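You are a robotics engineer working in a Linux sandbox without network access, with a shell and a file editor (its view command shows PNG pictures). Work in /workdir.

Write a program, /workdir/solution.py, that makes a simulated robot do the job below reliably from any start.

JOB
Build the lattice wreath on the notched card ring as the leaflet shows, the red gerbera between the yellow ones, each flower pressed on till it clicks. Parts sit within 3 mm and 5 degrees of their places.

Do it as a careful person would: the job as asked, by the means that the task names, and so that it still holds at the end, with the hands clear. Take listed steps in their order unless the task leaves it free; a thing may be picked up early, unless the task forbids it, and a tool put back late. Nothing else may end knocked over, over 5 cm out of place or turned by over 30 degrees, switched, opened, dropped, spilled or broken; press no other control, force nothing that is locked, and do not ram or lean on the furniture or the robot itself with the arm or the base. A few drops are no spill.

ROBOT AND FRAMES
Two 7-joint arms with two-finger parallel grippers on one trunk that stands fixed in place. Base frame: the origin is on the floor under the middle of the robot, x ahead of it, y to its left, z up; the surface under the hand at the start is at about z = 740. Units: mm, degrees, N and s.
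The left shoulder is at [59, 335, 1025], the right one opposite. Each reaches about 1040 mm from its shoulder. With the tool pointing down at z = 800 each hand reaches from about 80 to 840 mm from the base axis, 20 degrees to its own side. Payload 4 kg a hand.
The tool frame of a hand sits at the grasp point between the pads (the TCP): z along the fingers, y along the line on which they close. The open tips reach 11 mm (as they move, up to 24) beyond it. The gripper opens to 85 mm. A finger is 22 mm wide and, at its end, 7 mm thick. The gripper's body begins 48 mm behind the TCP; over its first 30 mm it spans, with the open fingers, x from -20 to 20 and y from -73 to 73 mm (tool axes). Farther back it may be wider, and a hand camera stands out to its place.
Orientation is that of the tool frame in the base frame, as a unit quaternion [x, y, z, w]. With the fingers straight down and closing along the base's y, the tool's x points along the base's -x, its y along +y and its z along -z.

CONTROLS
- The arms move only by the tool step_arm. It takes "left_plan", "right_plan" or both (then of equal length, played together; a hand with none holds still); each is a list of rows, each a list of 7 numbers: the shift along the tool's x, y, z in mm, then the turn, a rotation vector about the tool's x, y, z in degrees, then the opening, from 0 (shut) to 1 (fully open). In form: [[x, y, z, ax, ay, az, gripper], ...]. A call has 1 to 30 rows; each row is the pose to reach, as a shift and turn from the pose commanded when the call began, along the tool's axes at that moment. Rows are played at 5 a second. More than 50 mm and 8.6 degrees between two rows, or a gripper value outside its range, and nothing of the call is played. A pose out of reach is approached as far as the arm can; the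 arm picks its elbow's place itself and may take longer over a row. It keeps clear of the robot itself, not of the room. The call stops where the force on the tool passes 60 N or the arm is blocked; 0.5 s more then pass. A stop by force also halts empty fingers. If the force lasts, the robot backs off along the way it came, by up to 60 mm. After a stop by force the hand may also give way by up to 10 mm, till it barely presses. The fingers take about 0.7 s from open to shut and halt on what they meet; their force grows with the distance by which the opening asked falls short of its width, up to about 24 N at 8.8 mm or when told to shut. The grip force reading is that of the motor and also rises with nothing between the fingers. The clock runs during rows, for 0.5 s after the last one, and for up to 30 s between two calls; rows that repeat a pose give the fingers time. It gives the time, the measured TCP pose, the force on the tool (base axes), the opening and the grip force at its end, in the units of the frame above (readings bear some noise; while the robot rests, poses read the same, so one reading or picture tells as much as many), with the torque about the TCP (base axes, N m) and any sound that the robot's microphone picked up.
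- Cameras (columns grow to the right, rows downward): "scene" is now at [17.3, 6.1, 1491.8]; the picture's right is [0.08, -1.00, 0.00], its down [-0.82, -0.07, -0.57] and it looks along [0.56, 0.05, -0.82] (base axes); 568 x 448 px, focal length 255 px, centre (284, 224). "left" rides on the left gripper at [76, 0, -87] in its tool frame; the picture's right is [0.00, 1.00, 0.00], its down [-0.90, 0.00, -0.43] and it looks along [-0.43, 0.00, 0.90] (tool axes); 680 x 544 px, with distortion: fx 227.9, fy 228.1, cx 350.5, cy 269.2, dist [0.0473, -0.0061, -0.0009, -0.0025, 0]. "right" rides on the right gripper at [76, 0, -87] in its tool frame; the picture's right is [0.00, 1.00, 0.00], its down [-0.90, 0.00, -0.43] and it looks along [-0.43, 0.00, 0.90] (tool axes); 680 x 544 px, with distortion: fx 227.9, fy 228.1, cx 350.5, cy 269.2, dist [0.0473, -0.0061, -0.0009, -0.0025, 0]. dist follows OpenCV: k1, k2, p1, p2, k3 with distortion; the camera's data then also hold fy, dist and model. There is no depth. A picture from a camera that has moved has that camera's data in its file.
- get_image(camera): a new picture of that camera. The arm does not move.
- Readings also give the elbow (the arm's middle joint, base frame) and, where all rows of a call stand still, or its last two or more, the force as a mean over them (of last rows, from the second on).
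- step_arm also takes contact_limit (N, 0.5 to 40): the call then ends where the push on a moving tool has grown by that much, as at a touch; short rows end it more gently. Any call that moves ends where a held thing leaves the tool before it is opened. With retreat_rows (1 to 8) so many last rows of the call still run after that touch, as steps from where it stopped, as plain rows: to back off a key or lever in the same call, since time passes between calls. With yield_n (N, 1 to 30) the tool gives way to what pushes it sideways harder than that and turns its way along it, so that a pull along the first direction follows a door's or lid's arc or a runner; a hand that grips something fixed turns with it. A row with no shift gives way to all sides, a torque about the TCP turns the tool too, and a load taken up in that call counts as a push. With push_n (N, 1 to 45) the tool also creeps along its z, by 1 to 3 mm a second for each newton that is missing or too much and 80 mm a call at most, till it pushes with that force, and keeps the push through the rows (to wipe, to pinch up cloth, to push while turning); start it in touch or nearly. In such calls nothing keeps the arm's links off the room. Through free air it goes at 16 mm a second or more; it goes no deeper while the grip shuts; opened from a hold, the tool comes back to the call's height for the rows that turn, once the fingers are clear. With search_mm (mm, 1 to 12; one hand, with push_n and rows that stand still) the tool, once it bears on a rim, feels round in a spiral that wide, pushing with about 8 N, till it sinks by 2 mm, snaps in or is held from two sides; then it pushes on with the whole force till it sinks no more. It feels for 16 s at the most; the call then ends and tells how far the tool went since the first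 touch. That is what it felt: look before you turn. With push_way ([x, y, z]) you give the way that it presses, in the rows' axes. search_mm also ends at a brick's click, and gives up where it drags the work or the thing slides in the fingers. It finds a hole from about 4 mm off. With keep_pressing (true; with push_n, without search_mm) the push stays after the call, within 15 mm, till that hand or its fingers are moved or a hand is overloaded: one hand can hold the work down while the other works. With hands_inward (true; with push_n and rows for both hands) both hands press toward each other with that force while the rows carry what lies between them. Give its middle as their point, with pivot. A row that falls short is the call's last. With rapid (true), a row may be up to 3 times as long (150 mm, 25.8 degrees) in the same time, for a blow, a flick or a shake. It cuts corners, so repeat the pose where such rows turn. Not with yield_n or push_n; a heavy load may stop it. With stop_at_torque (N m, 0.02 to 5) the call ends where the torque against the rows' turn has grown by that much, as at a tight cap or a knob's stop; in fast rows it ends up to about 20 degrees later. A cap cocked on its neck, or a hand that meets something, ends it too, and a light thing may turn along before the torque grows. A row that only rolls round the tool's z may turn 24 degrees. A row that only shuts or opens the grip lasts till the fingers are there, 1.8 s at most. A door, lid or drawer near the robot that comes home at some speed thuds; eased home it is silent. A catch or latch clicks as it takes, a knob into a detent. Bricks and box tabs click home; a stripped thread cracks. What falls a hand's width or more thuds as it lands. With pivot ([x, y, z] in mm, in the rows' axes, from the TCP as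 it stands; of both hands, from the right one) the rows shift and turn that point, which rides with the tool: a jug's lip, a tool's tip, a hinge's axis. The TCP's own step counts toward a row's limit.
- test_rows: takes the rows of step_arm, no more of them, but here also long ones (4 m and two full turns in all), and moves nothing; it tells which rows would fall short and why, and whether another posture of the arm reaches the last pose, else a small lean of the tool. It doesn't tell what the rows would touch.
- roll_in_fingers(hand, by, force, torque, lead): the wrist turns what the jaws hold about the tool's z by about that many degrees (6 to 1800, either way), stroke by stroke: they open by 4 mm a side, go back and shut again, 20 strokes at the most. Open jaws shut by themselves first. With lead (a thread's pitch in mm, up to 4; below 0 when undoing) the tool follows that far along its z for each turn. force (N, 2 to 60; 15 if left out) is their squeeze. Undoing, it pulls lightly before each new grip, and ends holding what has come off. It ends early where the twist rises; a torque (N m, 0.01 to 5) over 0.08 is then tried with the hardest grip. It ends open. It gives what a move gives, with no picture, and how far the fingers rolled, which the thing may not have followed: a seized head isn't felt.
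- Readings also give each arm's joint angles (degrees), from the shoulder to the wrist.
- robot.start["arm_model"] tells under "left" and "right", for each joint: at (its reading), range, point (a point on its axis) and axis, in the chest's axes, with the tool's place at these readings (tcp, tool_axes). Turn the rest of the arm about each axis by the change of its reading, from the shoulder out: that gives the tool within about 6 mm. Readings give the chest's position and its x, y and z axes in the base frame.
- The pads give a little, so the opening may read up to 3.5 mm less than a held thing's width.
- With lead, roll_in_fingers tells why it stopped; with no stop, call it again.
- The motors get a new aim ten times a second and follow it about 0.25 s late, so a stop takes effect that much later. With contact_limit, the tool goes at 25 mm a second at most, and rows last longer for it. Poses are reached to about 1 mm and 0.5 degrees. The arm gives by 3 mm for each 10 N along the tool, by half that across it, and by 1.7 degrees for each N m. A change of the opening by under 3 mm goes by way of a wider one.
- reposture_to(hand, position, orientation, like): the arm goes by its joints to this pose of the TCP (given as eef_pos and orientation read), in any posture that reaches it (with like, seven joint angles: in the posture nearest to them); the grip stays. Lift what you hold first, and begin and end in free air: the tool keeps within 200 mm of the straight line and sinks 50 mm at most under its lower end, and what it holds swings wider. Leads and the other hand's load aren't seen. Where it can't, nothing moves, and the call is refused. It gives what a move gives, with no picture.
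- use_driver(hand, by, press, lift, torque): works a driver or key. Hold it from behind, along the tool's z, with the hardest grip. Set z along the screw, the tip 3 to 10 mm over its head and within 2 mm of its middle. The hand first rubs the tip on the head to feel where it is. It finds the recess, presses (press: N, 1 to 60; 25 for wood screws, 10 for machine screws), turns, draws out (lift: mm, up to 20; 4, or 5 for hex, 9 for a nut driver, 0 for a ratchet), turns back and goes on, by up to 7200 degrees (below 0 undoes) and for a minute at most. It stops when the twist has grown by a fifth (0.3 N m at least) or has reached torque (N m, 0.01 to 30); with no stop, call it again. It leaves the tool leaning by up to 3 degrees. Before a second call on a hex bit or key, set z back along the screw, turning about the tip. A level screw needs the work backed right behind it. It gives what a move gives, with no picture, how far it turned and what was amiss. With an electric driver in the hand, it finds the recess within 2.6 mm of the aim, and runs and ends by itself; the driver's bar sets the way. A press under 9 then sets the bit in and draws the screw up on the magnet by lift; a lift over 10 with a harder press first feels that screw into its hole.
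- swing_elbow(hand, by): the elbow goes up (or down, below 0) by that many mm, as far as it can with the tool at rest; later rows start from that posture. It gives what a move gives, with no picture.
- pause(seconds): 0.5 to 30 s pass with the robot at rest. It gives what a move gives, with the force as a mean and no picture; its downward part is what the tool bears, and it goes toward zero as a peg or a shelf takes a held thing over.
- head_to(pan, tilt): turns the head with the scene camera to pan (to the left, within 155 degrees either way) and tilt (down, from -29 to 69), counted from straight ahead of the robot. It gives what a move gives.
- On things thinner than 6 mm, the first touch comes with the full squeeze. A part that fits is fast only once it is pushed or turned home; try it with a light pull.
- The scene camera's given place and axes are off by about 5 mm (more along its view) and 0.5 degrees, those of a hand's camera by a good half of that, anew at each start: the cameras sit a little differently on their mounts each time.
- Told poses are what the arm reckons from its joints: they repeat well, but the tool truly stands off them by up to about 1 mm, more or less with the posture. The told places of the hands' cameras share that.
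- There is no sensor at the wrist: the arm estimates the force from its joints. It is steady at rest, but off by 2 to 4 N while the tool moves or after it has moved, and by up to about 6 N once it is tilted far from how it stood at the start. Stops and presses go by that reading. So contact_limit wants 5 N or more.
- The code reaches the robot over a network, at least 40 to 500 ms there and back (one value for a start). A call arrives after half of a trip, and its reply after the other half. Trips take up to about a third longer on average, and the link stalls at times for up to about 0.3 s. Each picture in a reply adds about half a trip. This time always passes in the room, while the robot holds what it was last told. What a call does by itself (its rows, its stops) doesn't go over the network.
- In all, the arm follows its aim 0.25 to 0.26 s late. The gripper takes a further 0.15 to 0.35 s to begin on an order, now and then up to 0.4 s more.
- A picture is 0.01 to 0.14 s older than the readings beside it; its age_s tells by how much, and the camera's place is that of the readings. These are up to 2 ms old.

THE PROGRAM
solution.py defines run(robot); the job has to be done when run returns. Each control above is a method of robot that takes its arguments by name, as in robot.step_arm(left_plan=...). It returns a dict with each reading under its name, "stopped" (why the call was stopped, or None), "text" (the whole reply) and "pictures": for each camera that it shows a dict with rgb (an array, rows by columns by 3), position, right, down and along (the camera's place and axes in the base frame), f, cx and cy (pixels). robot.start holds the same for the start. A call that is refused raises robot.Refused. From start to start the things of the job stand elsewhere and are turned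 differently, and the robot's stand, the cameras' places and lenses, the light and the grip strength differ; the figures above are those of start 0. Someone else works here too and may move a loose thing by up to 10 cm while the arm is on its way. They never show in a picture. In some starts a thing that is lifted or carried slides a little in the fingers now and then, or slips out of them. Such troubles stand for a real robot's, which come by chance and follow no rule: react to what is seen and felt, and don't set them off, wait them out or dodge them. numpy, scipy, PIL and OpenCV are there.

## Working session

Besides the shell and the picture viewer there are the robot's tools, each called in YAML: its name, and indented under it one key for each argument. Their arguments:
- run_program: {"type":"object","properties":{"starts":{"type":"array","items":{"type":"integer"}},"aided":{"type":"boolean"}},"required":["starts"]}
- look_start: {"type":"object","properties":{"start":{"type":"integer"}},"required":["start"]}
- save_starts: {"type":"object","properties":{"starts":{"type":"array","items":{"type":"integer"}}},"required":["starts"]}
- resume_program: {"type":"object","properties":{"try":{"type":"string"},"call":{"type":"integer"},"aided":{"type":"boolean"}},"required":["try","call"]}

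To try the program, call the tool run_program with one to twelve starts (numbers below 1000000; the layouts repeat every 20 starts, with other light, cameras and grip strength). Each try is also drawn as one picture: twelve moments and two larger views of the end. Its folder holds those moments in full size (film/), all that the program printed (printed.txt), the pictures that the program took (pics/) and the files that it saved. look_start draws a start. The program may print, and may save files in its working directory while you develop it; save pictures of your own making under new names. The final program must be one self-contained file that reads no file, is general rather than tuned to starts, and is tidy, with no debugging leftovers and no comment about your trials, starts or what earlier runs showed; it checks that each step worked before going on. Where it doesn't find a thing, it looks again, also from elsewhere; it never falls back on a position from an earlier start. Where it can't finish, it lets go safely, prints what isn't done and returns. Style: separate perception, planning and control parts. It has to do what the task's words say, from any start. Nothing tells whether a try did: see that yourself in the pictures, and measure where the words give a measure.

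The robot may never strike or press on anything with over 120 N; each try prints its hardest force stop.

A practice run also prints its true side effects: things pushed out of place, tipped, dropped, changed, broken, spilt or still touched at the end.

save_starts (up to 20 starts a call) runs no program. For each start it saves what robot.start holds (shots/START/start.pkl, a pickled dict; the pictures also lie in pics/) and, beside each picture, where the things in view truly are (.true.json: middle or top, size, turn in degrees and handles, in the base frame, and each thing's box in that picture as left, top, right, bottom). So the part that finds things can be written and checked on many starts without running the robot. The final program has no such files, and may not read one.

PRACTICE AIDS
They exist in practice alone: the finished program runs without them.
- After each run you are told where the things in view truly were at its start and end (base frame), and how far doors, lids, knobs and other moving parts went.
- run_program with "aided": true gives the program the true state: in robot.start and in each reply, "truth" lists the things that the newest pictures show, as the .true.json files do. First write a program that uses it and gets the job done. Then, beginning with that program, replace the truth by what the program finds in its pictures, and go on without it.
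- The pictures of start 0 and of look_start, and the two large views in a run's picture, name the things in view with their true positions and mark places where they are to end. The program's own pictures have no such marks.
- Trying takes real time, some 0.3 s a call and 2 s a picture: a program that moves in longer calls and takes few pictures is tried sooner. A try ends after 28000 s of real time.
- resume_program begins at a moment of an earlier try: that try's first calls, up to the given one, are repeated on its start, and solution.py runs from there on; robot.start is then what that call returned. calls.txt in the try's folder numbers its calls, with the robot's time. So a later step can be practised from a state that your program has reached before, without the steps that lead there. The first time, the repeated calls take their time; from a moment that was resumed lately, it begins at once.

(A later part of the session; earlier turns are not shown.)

```bash
cd /workdir; wc -l src/*.py; cat src/a_model.py src/b_view.py
```

```text
   247 src/a_model.py
   219 src/b_view.py
   320 src/c_ring.py
   535 src/d_parts.py
    97 src/dev.py
   384 src/e_plan.py
    34 src/explib.py
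   220 src/f_control.py
   506 src/g_job.py
  2562 total
"""Builds the lattice wreath: two layers of sticks, the plait, four ferns, five flowers.

The file has five parts: the model of the kit and the robot, perception, planning,
control, and the job that ties them together. Units are mm, degrees and newtons.
"""
from dataclasses import dataclass
from functools import cached_property
from itertools import chain, product

import cv2
import numpy as np
from scipy import ndimage
from scipy.optimize import least_squares, minimize
from scipy.spatial.transform import Rotation

# ======================================================================================
# Model: the kit, the robot and a little geometry
# ======================================================================================

TABLE = 740.0                       # each arm's heights are shifted so that this holds

RING_OUTER, RING_INNER, RING_HEIGHT = 144.0, 116.0, 20.0
NOTCH_PITCH, NOTCH_WIDTH, NOTCH_PLAY = 38.0, 8.3, 1.5
STICK_LENGTH = {"short": 226.0, "long": 264.0}
STICK_RADIUS = 3.5
LAYER_HEIGHT = (8.5, 15.5)          # of the sticks' axes, in the deep and shallow notches

PEG_CIRCLE, PEG_HEIGHT = 130.0, 53.0
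PEG_ANGLES = (-8.5, -45.0, -81.5, 116.5, 153.5)
PLAIT_WIDTH, PLAIT_HEIGHT, EYELET_HEIGHT = 33.0, 14.0, 15.0
COLLAR_RADIUS, HOLE_RADIUS, COLLAR_HEIGHT = 8.0, 3.4, 9.0
LEAF_STATIONS = (8, 15, 25, 35, 45, 55, 65, 75, 85, 95, 101)    # from the collar's middle
LEAF_HALF_WIDTHS = (1.5, 7, 13, 16, 17, 16.5, 14, 10, 6, 2, 0)
LEAF_WIDTH, LEAF_HEIGHT = 36.0, 3.0
FLOWER_RADIUS = {"yellow": 27.5, "red": 27.5, "white": 22.0}
HUB_RADIUS, HUB_HEIGHT, PETAL_HEIGHT, FLOWER_HEIGHT = 9.0, 11.0, 19.2, 24.0
FLOWER_SEAT = 43.0
LEAFLET_WIDTH, LEAFLET_HEIGHT, LEAFLET_LEAN = 420.0, 250.0, 35.0

# What the leaflet shows, by peg: the fern's turn from the outward direction, the flower.
FERN_TURNS = {0: 100.3, 2: -100.3, 3: -100.3, 4: 100.3}
FLOWER_COLOURS = {0: "yellow", 1: "red", 2: "yellow", 3: "white", 4: "white"}

SIDE = {"left": 1.0, "right": -1.0}
SHOULDER = np.array([59.0, 335.0, 1025.0])
ARM_FOLDED, ARM_SPAN = 285.0, 722.0 # how near to the shoulder, and how far, the wrist gets
WRIST_TO_TCP, FULL_OPENING = 310.0, 85.0
TOOL_DOWN = np.diag([-1.0, 1.0, -1.0])
CAMERA_PLACE = np.array([76.2, 0.0, -86.8])
CAMERA_AXES = np.array([[0, 1, 0], [-0.90278, 0, -0.4301], [-0.4301, 0, 0.90278]]).T
UP = np.array([0.0, 0.0, 1.0])


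def unit(vector):
    return vector / (np.linalg.norm(vector, axis=-1, keepdims=True) + 1e-12)


def heading(angle):
    """The level unit vector(s) at this angle from the x axis."""
    angle = np.radians(angle)
    return np.stack([np.cos(angle), np.sin(angle), np.zeros_like(angle)], axis=-1)


def angle_of(vector):
    return float(np.degrees(np.arctan2(vector[1], vector[0])))


def wrap(angle, period=360.0):
    return (angle + period / 2) % period - period / 2


def turn(vector):
    return Rotation.from_rotvec(np.array(vector, float), degrees=True).as_matrix()


def turn_vector(matrix):
    return Rotation.from_matrix(matrix).as_rotvec(degrees=True)


def swing(a, b):
    """The shortest turn, as a vector, that takes the direction a to b."""
    axis = np.cross(a, b)
    return unit(axis) * np.degrees(np.arctan2(np.linalg.norm(axis), a @ b))


def at_height(point, height):
    """The point above or below this one that lies so high over the table."""
    return np.array([point[0], point[1], TABLE + height])


def level_distance(a, b):
    return np.linalg.norm((np.asarray(a) - b)[..., :2], axis=-1)


def segment_distance(points, a, b):
    """Distance of points from the segment a-b, seen from above."""
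    span, offset = (b - a)[:2], (points - a)[..., :2]
    share = np.clip(offset @ span / (span @ span + 1e-9), 0, 1)
    return np.linalg.norm(offset - share[..., None] * span, axis=-1)


def tip_reach(opening):
    """How far the finger tips stand beyond the TCP at this opening."""
    return np.sqrt(57.15 ** 2 - (opening / 2 - 5.5) ** 2) - 32.9


@dataclass
class Frame:
    """A rigid placement: its origin and its axes, as columns."""
    origin: np.ndarray
    axes: np.ndarray

    @staticmethod
    def level(origin, yaw):
        return Frame(np.array(origin, float), turn(UP * yaw))

    def __call__(self, points):
        return np.asarray(points, float) @ self.axes.T + self.origin

    def __matmul__(self, other):
        return Frame(self(other.origin), self.axes @ other.axes)

    def inverse(self):
        return Frame(-self.origin @ self.axes, self.axes.T)

    def moved(self, shift, rotation=(0, 0, 0)):
        """Shifted, and turned about its own origin, along the outer axes."""
        return Frame(self.origin + shift, turn(rotation) @ self.axes)

    def turned_about(self, pivot, rotation):
        return Frame(pivot + turn(rotation) @ (self.origin - pivot), turn(rotation) @ self.axes)

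    @property
    def yaw(self):
        return angle_of(self.axes[:, 0])

    @property
    def tilt(self):
        return float(np.degrees(np.arccos(np.clip(self.axes[2, 2], -1, 1))))


@dataclass(eq=False)
class Part:
    """A piece of the kit and where it is.

    A stick's frame is at its middle, x along it. A fern's is under its collar, x towards
    the leaf's tip. A flower's is under its hub, and the plait's under its middle.
    """
    kind: str                       # short, long, stick (either), fern, plait, or a colour
    frame: Frame
    length: float = 0.0             # of a stick, as far as it was seen
    doubtful: bool = False          # it may be something else that looks alike

    @property
    def place(self):
        return self.frame.origin

    @property
    def family(self):
        return family_of(self.kind)

    @property
    def ends(self):
        if self.kind == "fern":
            return self.frame([[0, 0, 0], [LEAF_STATIONS[-1], 0, 0]])
        return self.frame([[-self.length / 2, 0, 0], [self.length / 2, 0, 0]])

    @property
    def middle(self):
        return self.ends.mean(axis=0)

    @property
    def outline(self):
        """Points on the edges of a stick, fern or flower."""
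        circle = heading(np.arange(0, 360, 15.0))
        if self.family == "stick":
            return np.linspace(*self.ends, 60) + UP * STICK_RADIUS
        if self.family == "flower":
            rim = circle * FLOWER_RADIUS[self.kind]
            points = [circle * HUB_RADIUS, rim + UP * HUB_HEIGHT, rim + UP * FLOWER_HEIGHT]
        else:
            collar = circle * COLLAR_RADIUS
            edge = np.c_[LEAF_STATIONS, LEAF_HALF_WIDTHS, np.full(len(LEAF_STATIONS), LEAF_HEIGHT)]
            points = [collar, collar + UP * COLLAR_HEIGHT, edge, edge * [1, -1, 1]]
        return self.frame(np.vstack(points))

    def is_at(self, other):
        """Whether the two are sightings of the same thing."""
        if self.family != other.family:
            return False
        if self.family != "stick":
            return level_distance(self.middle, other.middle) < 28
        apart = min(segment_distance(self.place, *other.ends),
                    segment_distance(other.place, *self.ends))
        return apart < 12 and abs(wrap(self.frame.yaw - other.frame.yaw, 180)) < 8


def family_of(kind):
    return "stick" if kind in STICK_LENGTH else "flower" if kind in FLOWER_RADIUS else kind


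@dataclass(frozen=True)
class Slot:
    """A pair of notches. Layer 0 runs along the ring's y, layer 1 along its x."""
    layer: int
    index: int

    @property
    def kind(self):
        return "short" if abs(self.index) == 2 else "long"

    @property
    def frame(self):
        yaw = 90.0 * (1 - self.layer)
        across = heading(yaw + 90) * NOTCH_PITCH * self.index
        return Frame.level(across + UP * LAYER_HEIGHT[self.layer], yaw)

    @property
    def free_span(self):
        """Half of the length over which the stick is clear of the ring."""
        return float(np.sqrt(RING_INNER ** 2 - (NOTCH_PITCH * self.index) ** 2))


SLOTS = [Slot(layer, index) for layer in (0, 1) for index in (0, -1, 1, -2, 2)]
PEGS = heading(np.array(PEG_ANGLES)) * PEG_CIRCLE


def fern_seat(peg):
    return Frame.level(PEGS[peg] + UP * (RING_HEIGHT + PLAIT_HEIGHT),
                       PEG_ANGLES[peg] + FERN_TURNS[peg])


def flower_seat(peg):
    """Turned so that the hand's camera is over the lattice."""
    return Frame.level(PEGS[peg] + UP * FLOWER_SEAT, PEG_ANGLES[peg] + 180)


def stick_between(a, b, whole):
    along = unit(b - a)
    across = unit(np.cross(UP, along))
    length = float(np.linalg.norm(b - a))
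    kind = next((name for name, full in STICK_LENGTH.items()
                 if abs(full - length) < 13 and (whole or name == "long")), "stick")
    axes = np.column_stack([along, across, np.cross(along, across)])
    return Part(kind, Frame((a + b) / 2, axes), length)


# ======================================================================================
# Perception: pictures
# ======================================================================================

def blur(image, sigma):
    return cv2.GaussianBlur(np.asarray(image, np.float32), (0, 0), sigma)


def ramp(values, low, high):
    return np.clip((values - low) / (high - low), 0, 1).astype(np.float32)


def correlate(image, kernel):
    return cv2.filter2D(np.asarray(image, np.float32), -1, kernel.astype(np.float32),
                        borderType=cv2.BORDER_CONSTANT)


def band(inner, outer, scale, extent=None):
    """A kernel that averages over the distances from inner to outer."""
    half = int(np.ceil((extent or outer) * scale)) + 1
    radius = np.hypot(*np.mgrid[-half:half + 1, -half:half + 1])
    kernel = np.clip(outer * scale - radius + 0.5, 0, 1)
    if inner > 0:
        kernel = kernel * np.clip(radius - inner * scale + 0.5, 0, 1)
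    return kernel / kernel.sum()


def row_peaks(scores):
    """For each row: where it is highest, to a fraction of a step, and how high."""
    index = scores[:, 1:-1].argmax(axis=1) + 1
    before, top, after = (scores[np.arange(len(scores)), index + k] for k in (-1, 0, 1))
    fraction = np.clip((before - after) / (2 * (before - 2 * top + after) - 1e-9), -1, 1)
    return index + fraction, np.where(top >= np.maximum(before, after), top, 0.0)


def descend(cost, starts, stride, precision):
    """Minimises a rough cost from each of these starts; the best result has x and fun."""
    corners = stride * np.vstack([np.zeros(len(starts[0])), np.eye(len(starts[0]))])
    results = [minimize(cost, start, method="Nelder-Mead",
                        options=dict(initial_simplex=start + corners, xatol=precision, fatol=0.01))
               for start in starts]
    return min(results, key=lambda result: result.fun)


class Grid:
    """Evenly spaced points on a frame's x-y plane: rows along x, columns along y."""

    def __init__(self, frame, half_x, half_y, scale):
        self.frame, self.scale = frame, scale
        self.x, self.y = (np.arange(-int(half * scale), int(half * scale) + 1) / scale
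                          for half in (half_x, half_y))
        self.points = (frame.origin + self.x[:, None, None] * frame.axes[:, 0]
                       + self.y[None, :, None] * frame.axes[:, 1])

    def within(self, reach):
        """The cells that are no farther from the middle than this, along x and along y."""
        return np.hypot(self.x[:, None] / (reach[0] + 1), self.y / (reach[1] + 1)) < 1

    def peak(self, score):
        """The point with the highest score, and that score."""
        inner = score[1:-1, 1:-1]
        i, j = np.unravel_index(inner.argmax(), inner.shape)
        (di, dj), _ = row_peaks(np.array([score[i:i + 3, j + 1], score[i + 1, j:j + 3]]))
        point = self.frame([self.x[i] + di / self.scale, self.y[j] + dj / self.scale, 0])
        return point, float(inner[i, j])

    def peaks(self, score, least, apart):
        """The cells with the locally highest scores, best first."""
        size = 2 * int(apart * self.scale) + 1
        tops = (score >= ndimage.maximum_filter(score, size)) & (score > least)
        return sorted(map(tuple, np.argwhere(tops)), key=lambda cell: -score[cell])


class View:
    """A picture with its camera. Colours are taken relative to the table's green."""

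    def __init__(self, picture, mount=np.zeros(6), height_error=0.0, opening=None):
        self.rgb = np.asarray(picture["rgb"])
        self.focal = np.array([picture["f"], picture.get("fy", picture["f"])], float)
        self.middle = np.array([picture["cx"], picture["cy"]], float) - 0.5
        self.distortion = np.array(picture.get("dist", np.zeros(5)), float)
        self.opening = opening
        axes = np.column_stack([picture["right"], picture["down"], picture["along"]])
        self.told = Frame(picture["position"] - UP * height_error, turn(turn_vector(axes)))
        self.tool = self.told @ Frame(CAMERA_PLACE, CAMERA_AXES).inverse()
        self.camera = self.mounted(mount)

    def mounted(self, mount):
        """The camera's frame if it is so far off its nominal seat."""
        return self.told @ Frame(mount[:3], turn(mount[3:]))

    def project(self, points, camera=None):
        camera = camera or self.camera
        local = (points - camera.origin) @ camera.axes
        depth = np.maximum(local[..., 2], 1e-3)
        x, y = np.clip(local[..., 0] / depth, -2, 2), np.clip(local[..., 1] / depth, -2, 2)
        k1, k2, p1, p2, k3 = self.distortion
        r2 = x * x + y * y
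        gain = 1 + r2 * (k1 + r2 * (k2 + r2 * k3))
        bent = [x * gain + 2 * p1 * x * y + p2 * (r2 + 2 * x * x),
                y * gain + 2 * p2 * x * y + p1 * (r2 + 2 * y * y)]
        return np.stack(bent, axis=-1) * self.focal + self.middle

    @staticmethod
    def read(image, pixels):
        return cv2.remap(image, pixels.astype(np.float32), None, cv2.INTER_LINEAR)

    def sample(self, points, *images):
        """The images' values at a two-dimensional array of points in space."""
        pixels = self.project(points)
        values = [self.read(image, pixels) for image in images]
        return values if len(values) > 1 else values[0]

    def footprint(self, height, scale):
        """A level grid over what the picture shows well enough."""
        drop = self.camera.origin[2] - TABLE
        ahead = self.camera.origin + self.camera.axes[:, 2] * drop
        half = min(1.5 * drop, 750.0)
        return Grid(Frame.level(at_height(ahead, height), 0), half, half, scale)

    @cached_property
    def clear(self):
        """One where the picture shows the room, zero on the gripper and the border."""
        mask = np.zeros(self.rgb.shape[:2], np.float32)
        mask[2:-2, 2:-2] = 1
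        if self.opening is None:
            return mask
        half, tip = self.opening / 2, tip_reach(self.opening)
        boxes = [(12.5, half - 0.5, half + 9, tip - 40, tip + 1),
                 (11, half + 5, half + 17, tip - 45, tip - 3),
                 (17, half - 0.5, half + 30, tip - 52, tip - 36),
                 (22, half * 0.6 - 1, half + 38, tip - 75, tip - 46),
                 (25, 0, 110, -90, -46)]
        for side in (-1, 1):
            for x, y0, y1, z0, z1 in boxes:
                corners = [[a, side * b, c] for a in (-x, x) for b in (y0, y1) for c in (z0, z1)]
                pixels = self.project(self.tool(corners)).round().astype(np.int32)
                cv2.fillConvexPoly(mask, cv2.convexHull(pixels), 0)
        return mask

    @cached_property
    def smooth(self):
        return blur(self.rgb, 0.6)

    @cached_property
    def table_colour(self):
        some = self.smooth[::3, ::3][self.clear[::3, ::3] > 0]
        red, green, blue = np.log(some + 8).T
        table = ((green > red + 0.015) & (green > blue + 0.05) & (green < blue + 0.36)
                 & (green > 4.2) & (green < 5.55))
        return np.median(some[table] if table.sum() > 50 else some, axis=0)

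    @cached_property
    def relative(self):
        """The logarithm of each colour channel over that of the table."""
        return np.log((self.smooth + 8) / (self.table_colour + 8))

    @cached_property
    def warm(self):
        """Red over green: high on card, wood, brass and petals."""
        return (self.relative[..., 0] - self.relative[..., 1]) * self.clear

    @cached_property
    def rich(self):
        """Green over blue: high on what is yellow or leaf green, below zero on white."""
        return (self.relative[..., 1] - self.relative[..., 2]) * self.clear

    @cached_property
    def bright(self):
        return self.smooth[..., 0] * 0.7 + self.smooth[..., 1] * 0.3

    @cached_property
    def straw(self):
        """About zero on the table and one on a stick, on its lit side as on its shaded one."""
        weights = np.array([2, 0, -1], np.float32)
        table = self.table_colour @ weights
        return (self.smooth @ weights - table) / np.clip(350 - table, 90, 1.6 * table) * self.clear

    @cached_property
    def leafy(self):
        """Near one on the ferns."""
        red, green = self.smooth[..., 0], self.smooth[..., 1]
        return (ramp(self.rich - 1.2 * self.warm, 0.06, 0.18) * ramp(green - red, 4, 12)
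                * ramp(self.warm - 0.2 * np.minimum(self.rich, 0.3), 0.07, 0.02))

    @cached_property
    def woven(self):
        """Near one on the plait, which is brown and has a grain in all directions."""
        down, right = np.gradient(self.relative[..., 0])
        xx, yy, xy = (blur(a * b, 1.2) for a, b in ((down, down), (right, right), (down, right)))
        grain = np.sqrt(np.maximum((xx + yy) / 2 - np.hypot((xx - yy) / 2, xy), 0))
        return blur(ramp(grain, 0.015, 0.05) * ramp(self.warm, 0.1, 0.2)
                    * ramp(self.rich - self.warm, 0.08, -0.02), 1.5)

    @cached_property
    def bare(self):
        """Near one on the bare table."""
        return ramp(np.hypot(1.3 * self.warm, self.rich), 0.17, 0.11) * self.clear


def triangulate(views, points):
    """The point nearest to the sight lines through these points, and their miss."""
    across = [np.eye(3) - np.outer(ray, ray)
              for ray in (unit(p - view.camera.origin) for view, p in zip(views, points))]
    point = np.linalg.solve(sum(across), sum(m @ p for m, p in zip(across, points)))
    return point, max(np.linalg.norm(m @ (point - p)) for m, p in zip(across, points))


def resting_point(view, point, height):
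    """A triangulated point, put at this height if it is about there: it then lies flat."""
    return seen_at(view, point, height) if point[2] < TABLE + height + 4 else point


def seen_at(view, point, height):
    """Where the sight line through a point is so high over the table."""
    eye = view.camera.origin
    return eye + (point - eye) * (TABLE + height - eye[2]) / (point[2] - eye[2])
```

```bash
cd /workdir; cat src/d_parts.py | head -c 29000
```

```text
# ======================================================================================
# Perception: sticks
# ======================================================================================

def ridge_lines(view):
    """Rough straight runs of stick-wide, straw-coloured ridge, as pairs of end points."""
    grid = view.footprint(10, 0.8)
    straw = blur(view.sample(grid.points, view.straw), 1.8)
    xx, yy, xy = (cv2.Sobel(straw, -1, *order) / 4 for order in ((0, 2), (2, 0), (1, 1)))
    spread = np.hypot((xx - yy) / 2, xy)
    strength = spread - (xx + yy) / 2 - np.abs(spread + (xx + yy) / 2)
    slope = np.hypot(*np.gradient(straw))
    crest = (strength > 0.012) & (slope < 0.9 * strength) & (straw > 0.15)
    points = grid.points[crest]
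    directions = np.degrees(np.arctan2(2 * xy, xx - yy))[crest] / 2
    angles = (directions.round().astype(int)[:, None] + np.arange(-6, 7)) % 180
    offsets = ((points - grid.frame.origin)[:, None] * heading(angles + 90.0)).sum(axis=2)
    votes = angles * 1000 + (offsets / 3 + 500).astype(int)
    unused, lines = np.ones(len(points), bool), []
    while unused.any() and len(lines) < 30:
        counts = np.bincount(votes[unused].ravel())
        if counts.max() < 45:
            break
        voters = members = unused & (votes == counts.argmax()).any(axis=1)
        for _ in range(3):
            middle = points[members].mean(axis=0)
            along = np.linalg.svd(points[members] - middle, full_matrices=False)[2][0]
            members = voters | (unused & (np.abs((points - middle) @ np.cross(UP, along)) < 3)
                                & (np.abs(wrap(directions - angle_of(along), 180)) < 15))
        unused = unused & ~members
        stations = np.sort((points[members] - middle) @ along)
        runs = np.split(stations, np.flatnonzero(np.diff(stations) > 6) + 1)
        stations = np.concatenate([run for run in runs if np.ptp(run) > 10] or [stations[:1]])
        for run in np.split(stations, np.flatnonzero(np.diff(stations) > 100) + 1):
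            if np.ptp(run) > 70:
                lines.append((middle + along * run[0], middle + along * run[-1]))
    return lines


@dataclass
class Trace:
    """A stick as one view shows it; its height is only assumed."""
    ends: np.ndarray
    whole: bool                     # neither end is out of sight
    yellowness: float               # over one for a stick, about a half for the rack


def end_overhang(view, end, along):
    """By how much a stick's round end seems to stand out when it is seen at a slant."""
    ray = unit(end - view.camera.origin)
    return 0.93 * STICK_RADIUS * abs(ray @ along) / np.linalg.norm(np.cross(ray, along))


def apparent_widths(view, middles, across):
    """How wide a stick looks at these points; a bar of the rack behind it adds to that."""
    straw = view.sample(middles[:, None] + across * np.arange(-8, 8.1, 0.5)[:, None], view.straw)
    return 0.5 * ramp(straw / np.maximum(straw.max(axis=1, keepdims=True), 0.1), 0.3, 0.6).sum(axis=1)


def trace_stick(view, a, b, reach=4.0):
    """Follows the stick that lies about from a to b, to its ends."""
    middle, along, half = (a + b) / 2, unit(b - a), np.linalg.norm(b - a) / 2
    stations = np.arange(-half - 30, half + 30, 2.5)
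    for span in (reach, 2.5):
        points = middle + np.outer(stations, along)
        middles, found, _ = stick_middles(view, points, along, span)
        if found.sum() < 12:
            return None
        across = unit(np.cross(along, middle - view.camera.origin))
        widths = apparent_widths(view, middles, across)
        found &= widths < np.sort(widths[found])[11] + 1.2
        (slope, shift), on_line = robust_line(stations[found], (middles - points)[found] @ across)
        middle, along = middle + across * shift, unit(along + across * slope)
    strip = Grid(Frame(middle, np.column_stack([along, across, UP])), half + 170, 7.5, 2)
    straw, *others = view.sample(strip.points, view.straw, view.warm, view.rich, view.leafy,
                                 view.clear)
    core, warm, rich, leafy, clear = (values[:, np.abs(strip.y) <= 2].mean(axis=1)
                                      for values in (straw, *others))
    contrast = core - straw[:, np.abs(strip.y) >= 6].min(axis=1)
    sure = np.searchsorted(strip.x, stations[found][on_line])
    solid = core > np.median(core[sure] - 0.5 * contrast[sure])
    hidden = ndimage.binary_dilation((clear < 0.99) | (leafy > 0.3), iterations=8)
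    runs, _ = ndimage.label(solid | hidden | (warm > np.median(warm[sure])))
    run = np.flatnonzero(solid & (contrast > 0.4 * np.median(contrast[sure]))
                         & (runs == np.bincount(runs[sure]).argmax()))
    if len(run) < 80:
        return None
    ends = [end + way * along * end_overhang(view, end, along)
            for end, way in zip(middle + np.outer(strip.x[run[[0, -1]]], along), (1, -1))]
    whole = all(clear[max(0, i - 6):i + 7].min() > 0.99 for i in run[[0, -1]])
    return Trace(np.array(ends), whole, float(rich[run].mean() / max(warm[run].mean(), 0.01)))


def find_sticks(view):
    sticks = []
    for a, b in ridge_lines(view):
        trace = trace_stick(view, a, b)
        if not trace:
            continue
        stick = stick_between(*(seen_at(view, end, 10) for end in trace.ends), trace.whole)
        if stick.kind == "stick" and trace.yellowness < 0.8:
            continue
        stick.doubtful = trace.yellowness < 1.0
        around = view.sample(Grid(stick.frame, stick.length / 2, 25, 0.5).points, view.bare)
        if stick.length > 120 and around.mean() > 0.15 and not any(map(stick.is_at, sticks)):
            sticks.append(stick)
    return sticks


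def measure_stick(above, aside, guess):
    """A stick's pose, from a view from over it and one from the side."""
    trace = trace_stick(above, *guess.ends, reach=11)
    if not trace:
        return None
    best_score, best = 0.0, None
    shares = np.linspace(0, 1, 80)[:, None]
    heights = np.arange(2.0, 40, 1.5)
    low, high = (np.array([seen_at(above, end, h) for h in heights]) for end in trace.ends)
    across = unit(np.cross(UP, high[0] - low[0])) * 6
    for start in low:
        lines = start + shares * (high - start)[:, None]
        on, left, right = (aside.sample(lines + k * across, aside.straw) for k in (0, 1, -1))
        scores = (np.maximum(on - np.maximum(left, right), 0) ** 2).mean(axis=1)
        if scores.max() > best_score:
            best_score, best = scores.max(), (start, high[scores.argmax()])
    second = best and trace_stick(aside, *best, reach=3)
    if not second:
        return None
    normal = np.cross(*(second.ends - aside.camera.origin))
    rays = trace.ends - above.camera.origin
    depths = (aside.camera.origin - above.camera.origin) @ normal / (rays @ normal)
    stick = stick_between(*(above.camera.origin + rays * depths[:, None]), trace.whole)
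    return stick if stick.length > 120 and stick.ends[:, 2].min() > TABLE - 3 else None


def covered_points(view, stick):
    """The points of a stick at which something lies on it."""
    strip = Grid(stick.frame, stick.length / 2 + 8, 1.5, 1)
    straw, leafy, clear = (values.mean(axis=1) for values in
                           view.sample(strip.points, view.straw, view.leafy, view.clear))
    inside = np.abs(strip.x) < stick.length / 2 - 3
    missing = (straw < 0.4 * np.median(straw)) & (clear > 0.99)
    cut_short = stick.length < STICK_LENGTH.get(stick.kind, np.inf) - 4
    return strip.points[missing & (inside | (cut_short & (leafy > 0.5))), 1]


def held_stick_end(view, stick):
    """How far from the stick's assumed middle its end under the camera is, or None.

    The end has to show against the table.
    """
    along = stick.frame.axes[:, 0]
    across = unit(np.cross(along, stick.place - view.camera.origin))
    strip = Grid(Frame(stick.place + along * 110, np.column_stack([along, across, UP])), 60, 7, 4)
    straw, clear = view.sample(strip.points, view.straw, view.clear)
    profile = (straw[:, np.abs(strip.y) <= 2].mean(axis=1)
               - straw[:, np.abs(strip.y) >= 5.5].mean(axis=1))
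    seen = clear.min(axis=1) > 0.99
    level = min(np.percentile(profile * seen, 85), 0.6)
    end = np.cumsum(seen * ((profile > 0.45 * level) - 0.45)).argmax()
    if level < 0.15 or not 20 < end < len(profile) - 20 or not seen[end + 8]:
        return None
    window = profile[end - 16:end + 17]
    index, _ = row_peaks((window[:-5] - window[5:])[None])
    reach = 110 + strip.x[end] + (index[0] - 13.5) / strip.scale
    return float(reach - end_overhang(view, stick.place + along * reach, along))


# ======================================================================================
# Perception: ferns
# ======================================================================================

def fern_outline_distance(x, y):
    """About how far outside a fern's outline a point of its own plane lies."""
    half_width = np.interp(x, LEAF_STATIONS, LEAF_HALF_WIDTHS)
    beyond = np.maximum(np.maximum(LEAF_STATIONS[0] - x, x - LEAF_STATIONS[-1]), 0)
    return np.minimum(np.abs(y) - half_width + beyond, np.hypot(x, y) - COLLAR_RADIUS - 1)


def find_ferns(view):
    grid = view.footprint(5, 0.4)
    leafy, warm, rich, bare, clear = view.sample(
        grid.points, blur(view.leafy, 1), view.warm, view.rich, view.bare, view.clear)
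    collar_green = correlate(leafy * np.clip(rich - 1.2 * warm, 0, 1), band(0, 8, grid.scale))
    x, y = np.mgrid[-44:45, -44:45] / grid.scale
    distance = [fern_outline_distance(x * c + y * s, y * c - x * s)
                for c, s, _ in heading(np.arange(0, 360, 6.0))]
    scores = np.array([correlate(leafy, (d < 0) / (d < 0).sum()
                                 - (np.abs(d - 5) < 4) / (np.abs(d - 5) < 4).sum())
                       for d in distance])
    on_table = correlate(bare, band(0, 45, grid.scale)) > 0.2 * clear
    score = (scores.max(axis=0) + 0.6 * collar_green) * (scores.max(axis=0) > 0.25) * on_table
    ferns = []
    for i, j in grid.peaks(score, 0.62, 8):
        fern = Part("fern", Frame.level(at_height(grid.points[i, j], 0),
                                        6.0 * scores[:, i, j].argmax()))
        tip_in_sight = view.sample(fern.frame([[[105, 0, 5]]]), view.clear).all()
        if (tip_in_sight or score[i, j] > 0.95) and not any(
                fern.is_at(other) or segment_distance(fern.place, *other.ends) < 15
                for other in ferns):
            ferns.append(fern)
    return ferns


def rim_strength(image, radius, scale):
    """How much the image rises outward across each quarter of a circle round each cell."""
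    kernel = band(radius, radius + 1.5, scale) - band(radius - 1.5, radius, scale, radius + 1.5)
    half = len(kernel) // 2
    x, y = np.mgrid[-half:half + 1, -half:half + 1]
    shares = [np.maximum(way, 0) ** 2 / np.maximum(x * x + y * y, 1) for way in (x, y, -x, -y)]
    return np.array([correlate(image, 4 * kernel * share) for share in shares])


def find_collar(view, top, reach):
    """The middle of a collar's top face, near this frame and in its plane, and a score."""
    grid = Grid(top, reach[0] + 11, reach[1] + 11, 3)
    warm, rich, green, clear = view.sample(grid.points, view.warm, view.rich,
                                           view.relative[..., 1].copy(), view.clear)
    collar_green = np.clip(rich - 1.5 * warm, 0, 1) * ramp(warm, 0.05, -0.02)
    face = correlate(collar_green, band(0, COLLAR_RADIUS, 3))
    rim = rim_strength(collar_green, COLLAR_RADIUS, 3).mean(axis=0)
    hole = np.maximum(*(rim_strength(image, HOLE_RADIUS, 3) for image in (green, collar_green)))
    hole = np.clip(hole, 0, 1).prod(axis=0) ** 0.25
    return grid.peak(np.sqrt(np.maximum(face + rim, 0) * hole) * clear * grid.within(reach))


def fit_leaf(views, fern, free_pitch):
    """Turns a fern about its collar till its leaf matches the views; (frame, score)."""
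    x, y = np.meshgrid(np.arange(14.0, 108), np.arange(-26.0, 27), indexing="ij")
    distance = fern_outline_distance(x, y)
    inside, outside = (distance < 0) & (distance > -7), (distance > 0) & (distance < 7)
    weights = inside / inside.sum() - outside / outside.sum()
    points = np.stack([x, y, np.full_like(x, LEAF_HEIGHT - COLLAR_HEIGHT)], axis=-1)
    top = Frame(fern(UP * COLLAR_HEIGHT), fern.axes)

    def posed(angles):
        return top @ Frame(np.zeros(3), turn(UP * angles[0]) @ turn([0, angles[1], 0]))

    def score(angles):
        return np.mean([(view.sample(posed(angles)(points), view.leafy) * weights).sum()
                        for view in views])

    pitches = np.arange(-24, 25, 6.0) if free_pitch else [0.0]
    yaw, pitch = max(((a, b) for a in np.arange(-24, 25, 3.0) for b in pitches), key=score)
    if free_pitch:
        yaw, pitch = max(((yaw + a, pitch + b) for a in (-2, -1, 0, 1, 2)
                          for b in np.arange(-4.5, 5, 1.5)), key=score)
    best = max(((yaw + a, pitch) for a in np.arange(-2, 2.1, 0.25)), key=score)
    return posed(best) @ Frame.level(-UP * COLLAR_HEIGHT, 0), float(score(best))


def fern_by_collar(above, aside, guess):
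    """The frame of a fern whose collar shows its hole in both views, or None."""
    first, first_score = find_collar(above, Frame.level(guess(UP * COLLAR_HEIGHT), 0), (14, 14))
    ahead = seen_at(above, first, max(22, first[2] - TABLE))
    second, second_score = find_collar(aside, Frame.level(ahead, 0), (20, 20))
    top, miss = triangulate([above, aside], [first, second])
    global DBG; DBG = [first_score, second_score, miss]
    if first_score < 0.15 or second_score < 0.12 or miss > 1.5 or top[2] < TABLE + 4:
        return None
    under = resting_point(above, top, COLLAR_HEIGHT) - UP * COLLAR_HEIGHT
    frame, score = fit_leaf([above, aside], Frame.level(under, guess.yaw), True)
    DBG.append(score)
    if under[2] < TABLE + 1 and frame.tilt < 4:
        frame = Frame.level(under, frame.yaw)
    return frame if score > 0.2 else None


class Silhouette:
    """Rates how much of a view's leaf green a fern would cover, however it lies."""
    STATIONS = np.linspace(LEAF_STATIONS[0], LEAF_STATIONS[-1], 32)
    HALF = np.c_[STATIONS, np.interp(STATIONS, LEAF_STATIONS, LEAF_HALF_WIDTHS), 0 * STATIONS + 2]
    POINTS = np.vstack([UP * COLLAR_HEIGHT / 2, HALF, HALF[::-1] * [1, -1, 1]])

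    def __init__(self, view, near, others):
        self.view = view
        self.weights = (view.leafy - 0.35) * view.clear
        for other in others:
            hull = cv2.convexHull(view.project(other.outline).round().astype(np.int32))
            cv2.fillConvexPoly(self.weights, hull, 0)
        self.sums = np.cumsum(self.weights, axis=1) - self.weights / 2
        self.scale = view.focal[0] / ((near - view.camera.origin) @ view.camera.axes[:, 2])
        self.spots = correlate(self.weights, band(0, 7, self.scale)) * np.pi * 7 ** 2

    def middle(self, near):
        """The middle of the green round this point."""
        grid = Grid(Frame.level(near, 0), 90, 90, 0.5)
        green = np.maximum(self.view.sample(grid.points, self.weights) - 0.15, 0) + 1e-9
        for _ in range(4):
            weights = green * np.exp(-(level_distance(grid.points, near) / 55) ** 4)
            near = np.tensordot(weights, grid.points) / weights.sum()
        return near

    def cover(self, frame):
        """The weights' integral over the fern, in square mm, by Green's theorem."""
        pixels = self.view.project(frame(self.POINTS))[None]
        x, y = pixels[0, 1:].T
        steps = (np.roll(y, -1) - np.roll(y, 1)) / 2
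        leaf = View.read(self.sums, pixels)[0, 1:] @ steps * np.sign(x @ steps)
        return leaf / self.scale ** 2 + View.read(self.spots, pixels[:, :1])[0, 0]


def fern_by_outline(views, guess, others):
    """The rough frame of a fern that may lie any way up, and how much green it covers."""
    near = at_height(guess([46, 0, 0]), 18)
    silhouettes = [Silhouette(view, near, others) for view in views]
    middle, _ = triangulate(views, [silhouette.middle(near) for silhouette in silhouettes])
    middle[2] = np.clip(middle[2], TABLE + 2, TABLE + 50)

    def posed(x):
        axes = Rotation.from_euler("ZYX", x[3:] * [2, 2, 4], degrees=True).as_matrix()
        return Frame(x[:3] - axes @ [46, 0, 2], axes)

    def cost(x):
        return -np.mean([silhouette.cover(posed(x)) for silhouette in silhouettes])

    starts = [np.r_[middle, (guess.yaw + way) / 2, 0, roll / 4]
              for way in (0, 180) for roll in (-65, 0, 65)]
    best = descend(cost, starts, 6.0, 0.3).x
    best = descend(cost, [best, best + [0, 0, 0, 0, 0, 180 / 4]], 3.0, 0.1)
    return posed(best.x), -best.fun


def measure_fern(above, aside, guess):
    return None


# ======================================================================================
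# Perception: flowers
# ======================================================================================

def petal_map(view, colour):
    """Near one on petals of this colour."""
    if colour == "red":
        return ramp(view.warm - np.maximum(view.rich, 0), 0.45, 0.7)
    if colour == "white":
        return (ramp(view.warm - view.rich, 0.11, 0.19) * ramp(view.rich, 0.03, -0.03)
                * ramp(view.warm, 0.34, 0.27))
    red, green, blue = np.moveaxis(view.smooth, 2, 0)
    washed_out = ramp(green, 240, 250) * ramp(green - blue, 35, 55)
    return (np.maximum(ramp(view.rich - 0.8 * view.warm, 0.06, 0.2), washed_out)
            * ramp(red - green, -12, -4))


def find_flowers(view):
    grid = view.footprint(PETAL_HEIGHT, 0.6)
    bare, heart = view.sample(grid.points, view.bare, ramp(view.rich - 0.8 * view.warm, 0.06, 0.2))
    flowers = []
    for colour, radius in FLOWER_RADIUS.items():
        petals = view.sample(grid.points, petal_map(view, colour))
        around = band(radius + 3, radius + 12, grid.scale)
        score = correlate(petals, band(10, radius - 3, grid.scale)) - correlate(petals, around)
        score *= correlate(bare, around) > 0.15
        if colour != "red":
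            score *= correlate(heart, band(0, 8 if colour == "white" else 20, grid.scale)) > 0.3
        flowers += [Part(colour, Frame.level(at_height(grid.points[cell], 0), 0),
                         doubtful=score[cell] < 0.53) for cell in grid.peaks(score, 0.3, 30)]
    return flowers


def flower_middle(view, colour, petals_frame, reach):
    """The middle of a flower's ring of petals, near this frame and in its plane."""
    radius = FLOWER_RADIUS[colour]
    grid = Grid(petals_frame, reach[0] + radius + 6, reach[1] + radius + 6, 2)
    petals, clear = view.sample(grid.points, petal_map(view, colour), view.clear)
    rim = band(radius - 8, radius - 2, 2, radius + 4) - band(radius - 2, radius + 4, 2)
    return grid.peak(correlate(petals * clear, rim) * grid.within(reach))


def petals_middle(views, colour, petals_frame, reach):
    """The point in space at which the views show the middle of the petals."""
    points = [flower_middle(view, colour, petals_frame, (reach, reach))[0] for view in views]
    return triangulate(views, points)[0]


def fit_petals(views, guess):
    """The frame of a flower's petals, level unless they are clearly tipped, and a score."""
    maps = [blur(petal_map(view, guess.kind) * view.clear, 1.0) for view in views]
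    radii = FLOWER_RADIUS[guess.kind] + np.array([-10, -7, -4.5, -2.5, 0.5, 2.5, 5, 8])
    circles = heading(np.arange(0, 360, 5.0)) * radii[:, None, None]

    def posed(x):
        return Frame(x[:3], turn([*2 * x[3:], 0]))

    def mismatch(x):
        samples = np.array([view.sample(posed(x)(circles), m) for view, m in zip(views, maps)])
        return samples[:, 4:].mean() - samples[:, :4].mean()

    starts = [petals_middle(views, guess.kind, Frame.level(at_height(guess.place, height), 0), 25)
              for height in (15, 35, 60)]
    level = descend(lambda x: mismatch(np.r_[x, 0, 0]), starts, 5.0, 0.1)
    starts = [np.r_[level.x, 18 * way[:2]] for way in heading(np.arange(0, 360, 90.0))]
    tipped = descend(mismatch, starts, 5.0, 0.1)
    if posed(tipped.x).tilt > 12 and tipped.fun < level.fun - 0.04:
        return posed(tipped.x), -tipped.fun
    return Frame.level(level.x, 0), -level.fun


def hub_shows(view, petals_frame):
    """Whether the green hub, not the heart, is on the side of the petals that z points to."""
    patches = (Grid(petals_frame @ Frame.level(UP * height, 0), 6, 6, 2) for height in (0, 13))
    return min(view.sample(patch.points, view.leafy).mean() for patch in patches) > 0.25


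def measure_flower(above, aside, guess):
    """A flower's pose, from a view from over it and one from the side. It may be tipped."""
    petals, score = fit_petals([above, aside], guess)
    petals.origin = petals_middle([above, aside], guess.kind, petals, 6)
    if score < 0.4 or not -4 < petals.origin[2] - TABLE < 85:
        return None
    if hub_shows(above, petals):
        petals = petals @ Frame(-UP * 5, turn([180, 0, 0]))
    elif petals.tilt == 0:
        petals.origin = resting_point(above, petals.origin, PETAL_HEIGHT)
    return Part(guess.kind, petals @ Frame.level(-UP * PETAL_HEIGHT, 0))


def measure_held(view, part, height_known):
    """The frame of the fern or flower between this camera's fingers, or None."""
    height = COLLAR_HEIGHT if part.kind == "fern" else PETAL_HEIGHT
    top = Frame(part.frame(UP * height), part.frame.axes)
    middle, score = (find_collar(view, top, (10, 1)) if part.kind == "fern"
                     else flower_middle(view, part.kind, top, (12, 1)))
    if not height_known:
        ray = unit(middle - view.camera.origin)
        middle = middle + ray * ((top.origin - middle) @ ray)
    frame = part.frame.moved(middle - top.origin)
    if part.kind == "fern" and frame.axes[:, 0] @ view.tool.axes[:, 0] > 0:
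        turned, match = fit_leaf([view], frame, False)
        frame = turned if match > 0.15 else frame
    return frame if score > (0.1 if part.kind == "fern" else 0.25) else None


# ======================================================================================
# Perception: the plait
# ======================================================================================

def eyelet_score(view, grid):
    """High at the middle of a smooth washer with a sharp hole and a sharp rim."""
    colours = view.sample(grid.points, view.relative)
    slopes = [np.gradient(blur(image, 0.5 * grid.scale), 1 / grid.scale)
              for image in (colours[..., 1], 2 * (colours[..., 1] - colours[..., 2]))]
    xx, yy, xy = (sum(s[a] * s[b] for s in slopes) for a, b in ((0, 0), (1, 1), (0, 1)))
    damping = xx + yy + 0.06 ** 2
    rims = band(2.8, 4.2, grid.scale, 9) + band(7.3, 8.7, grid.scale, 9)
    half = len(rims) // 2
    x, y = np.mgrid[-half:half + 1, -half:half + 1]
    twice = 2 * np.arctan2(y, x)
    roundness = (correlate((xx - yy) / damping, rims * np.cos(twice))
                 + correlate(2 * xy / damping, rims * np.sin(twice))) / 2
    return roundness * (view.sample(grid.points, view.clear) > 0.99)


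def find_eyelets(view, plait, reach, least=0.42):
    """The eyelets that show near where they should be, as (place in the plait, point)."""
    found = []
    for local in PEGS + UP * EYELET_HEIGHT:
        grid = Grid(Frame(plait(local), plait.axes), reach + 11, reach + 11, 2)
        point, score = grid.peak(eyelet_score(view, grid) * grid.within((reach, reach)))
        if score > least:
            found.append((local, point))
    return found


def spot_plait(view):
    """About where the plait is, or None."""
    grid = view.footprint(PLAIT_HEIGHT, 0.25)
    woven = view.sample(grid.points, view.woven)
    on_rim, around = (correlate(woven, band(inner, inner + 28, grid.scale))
                      for inner in (RING_INNER, RING_OUTER + 15))
    middle, score = grid.peak(on_rim - around)
    return Frame.level(at_height(middle, 0), 0) if score > 0.35 else None


def fit_woven_rim(views, guess):
    """The place and tilt of the plait's rim, which may lie on other things."""
    radii = PEG_CIRCLE + np.array([-13, -8, 8, 13, -25, -20, 20, 25.0])
    circles = heading(np.arange(0, 360, 2.0)) * radii[:, None, None] + UP * PLAIT_HEIGHT / 2

    def posed(x):
        return guess.moved(x[:3], [x[3] / 2, x[4] / 2, 0])

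    def mismatch(x):
        samples = (view.sample(posed(x)(circles), view.woven, view.clear) for view in views)
        return sum(((woven[4:] - woven[:4]) * clear.min(axis=0)).mean() for woven, clear in samples)

    return posed(descend(mismatch, np.outer((0, 25, 50), np.eye(5)[2]), 15.0, 0.3).x)


def turn_to_eyelets(views, rim):
    """The rim's frame, turned till the pattern of the eyelets matches."""
    grid = Grid(rim @ Frame.level(UP * EYELET_HEIGHT, 0), 155, 155, 1.5)
    score = np.mean([ndimage.maximum_filter(eyelet_score(view, grid), 13) for view in views], axis=0)
    yaws = np.arange(0, 360, 1.0)
    cells = (heading(yaws[:, None] + PEG_ANGLES) * PEG_CIRCLE - grid.x[0]) * grid.scale
    cells = cells.round().astype(int)
    support = np.maximum(score[cells[..., 0], cells[..., 1]] - 0.3, 0).sum(axis=1)
    support = ndimage.uniform_filter1d(support, 3, mode="wrap")
    return rim @ Frame.level([0, 0, 0], yaws[support.argmax()])


def measure_plait(views, guess):
    """The plait's frame, from two views, or None."""
    plait = turn_to_eyelets(views, fit_woven_rim(views, guess))
    sightings = [(local, view.camera.origin, point)
                 for view in views for local, point in find_eyelets(view, plait, 6, least=0.33)]
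    while len(sightings) >= 4:
        fitted, misses = fit_plait(sightings, plait, plait.origin, [0.05] * 3 + [0.2, 0.2, 0.01])
        if misses.max() < 1.5:
            lies_flat = fitted(PEGS)[:, 2].max() < TABLE + 4
            return Frame.level(at_height(fitted.origin, 0), fitted.yaw) if lies_flat else fitted
        del sightings[misses.argmax()]
    return None


def fit_plait(sightings, plait, pivot, stiffness):
    """Moves the plait's frame till its eyelets lie on the sight lines.

    A sighting is (place in the plait, the camera's place, a point on the sight line).
    The stiffness holds back each of three shifts and three turns about the pivot.
    Gives the frame and the misses.
    """
    local, eyes, points = (np.array(column) for column in zip(*sightings))
    rays = unit(points - eyes)

    def posed(x):
        return plait.turned_about(pivot, x[3:]).moved(x[:3])

    def misses(x):
        return np.cross(posed(x)(local) - eyes, rays)

    x = least_squares(lambda x: np.r_[misses(x).ravel(), x * stiffness], np.zeros(6)).x
    return posed(x), np.linalg.norm(misses(x), axis=1)
```

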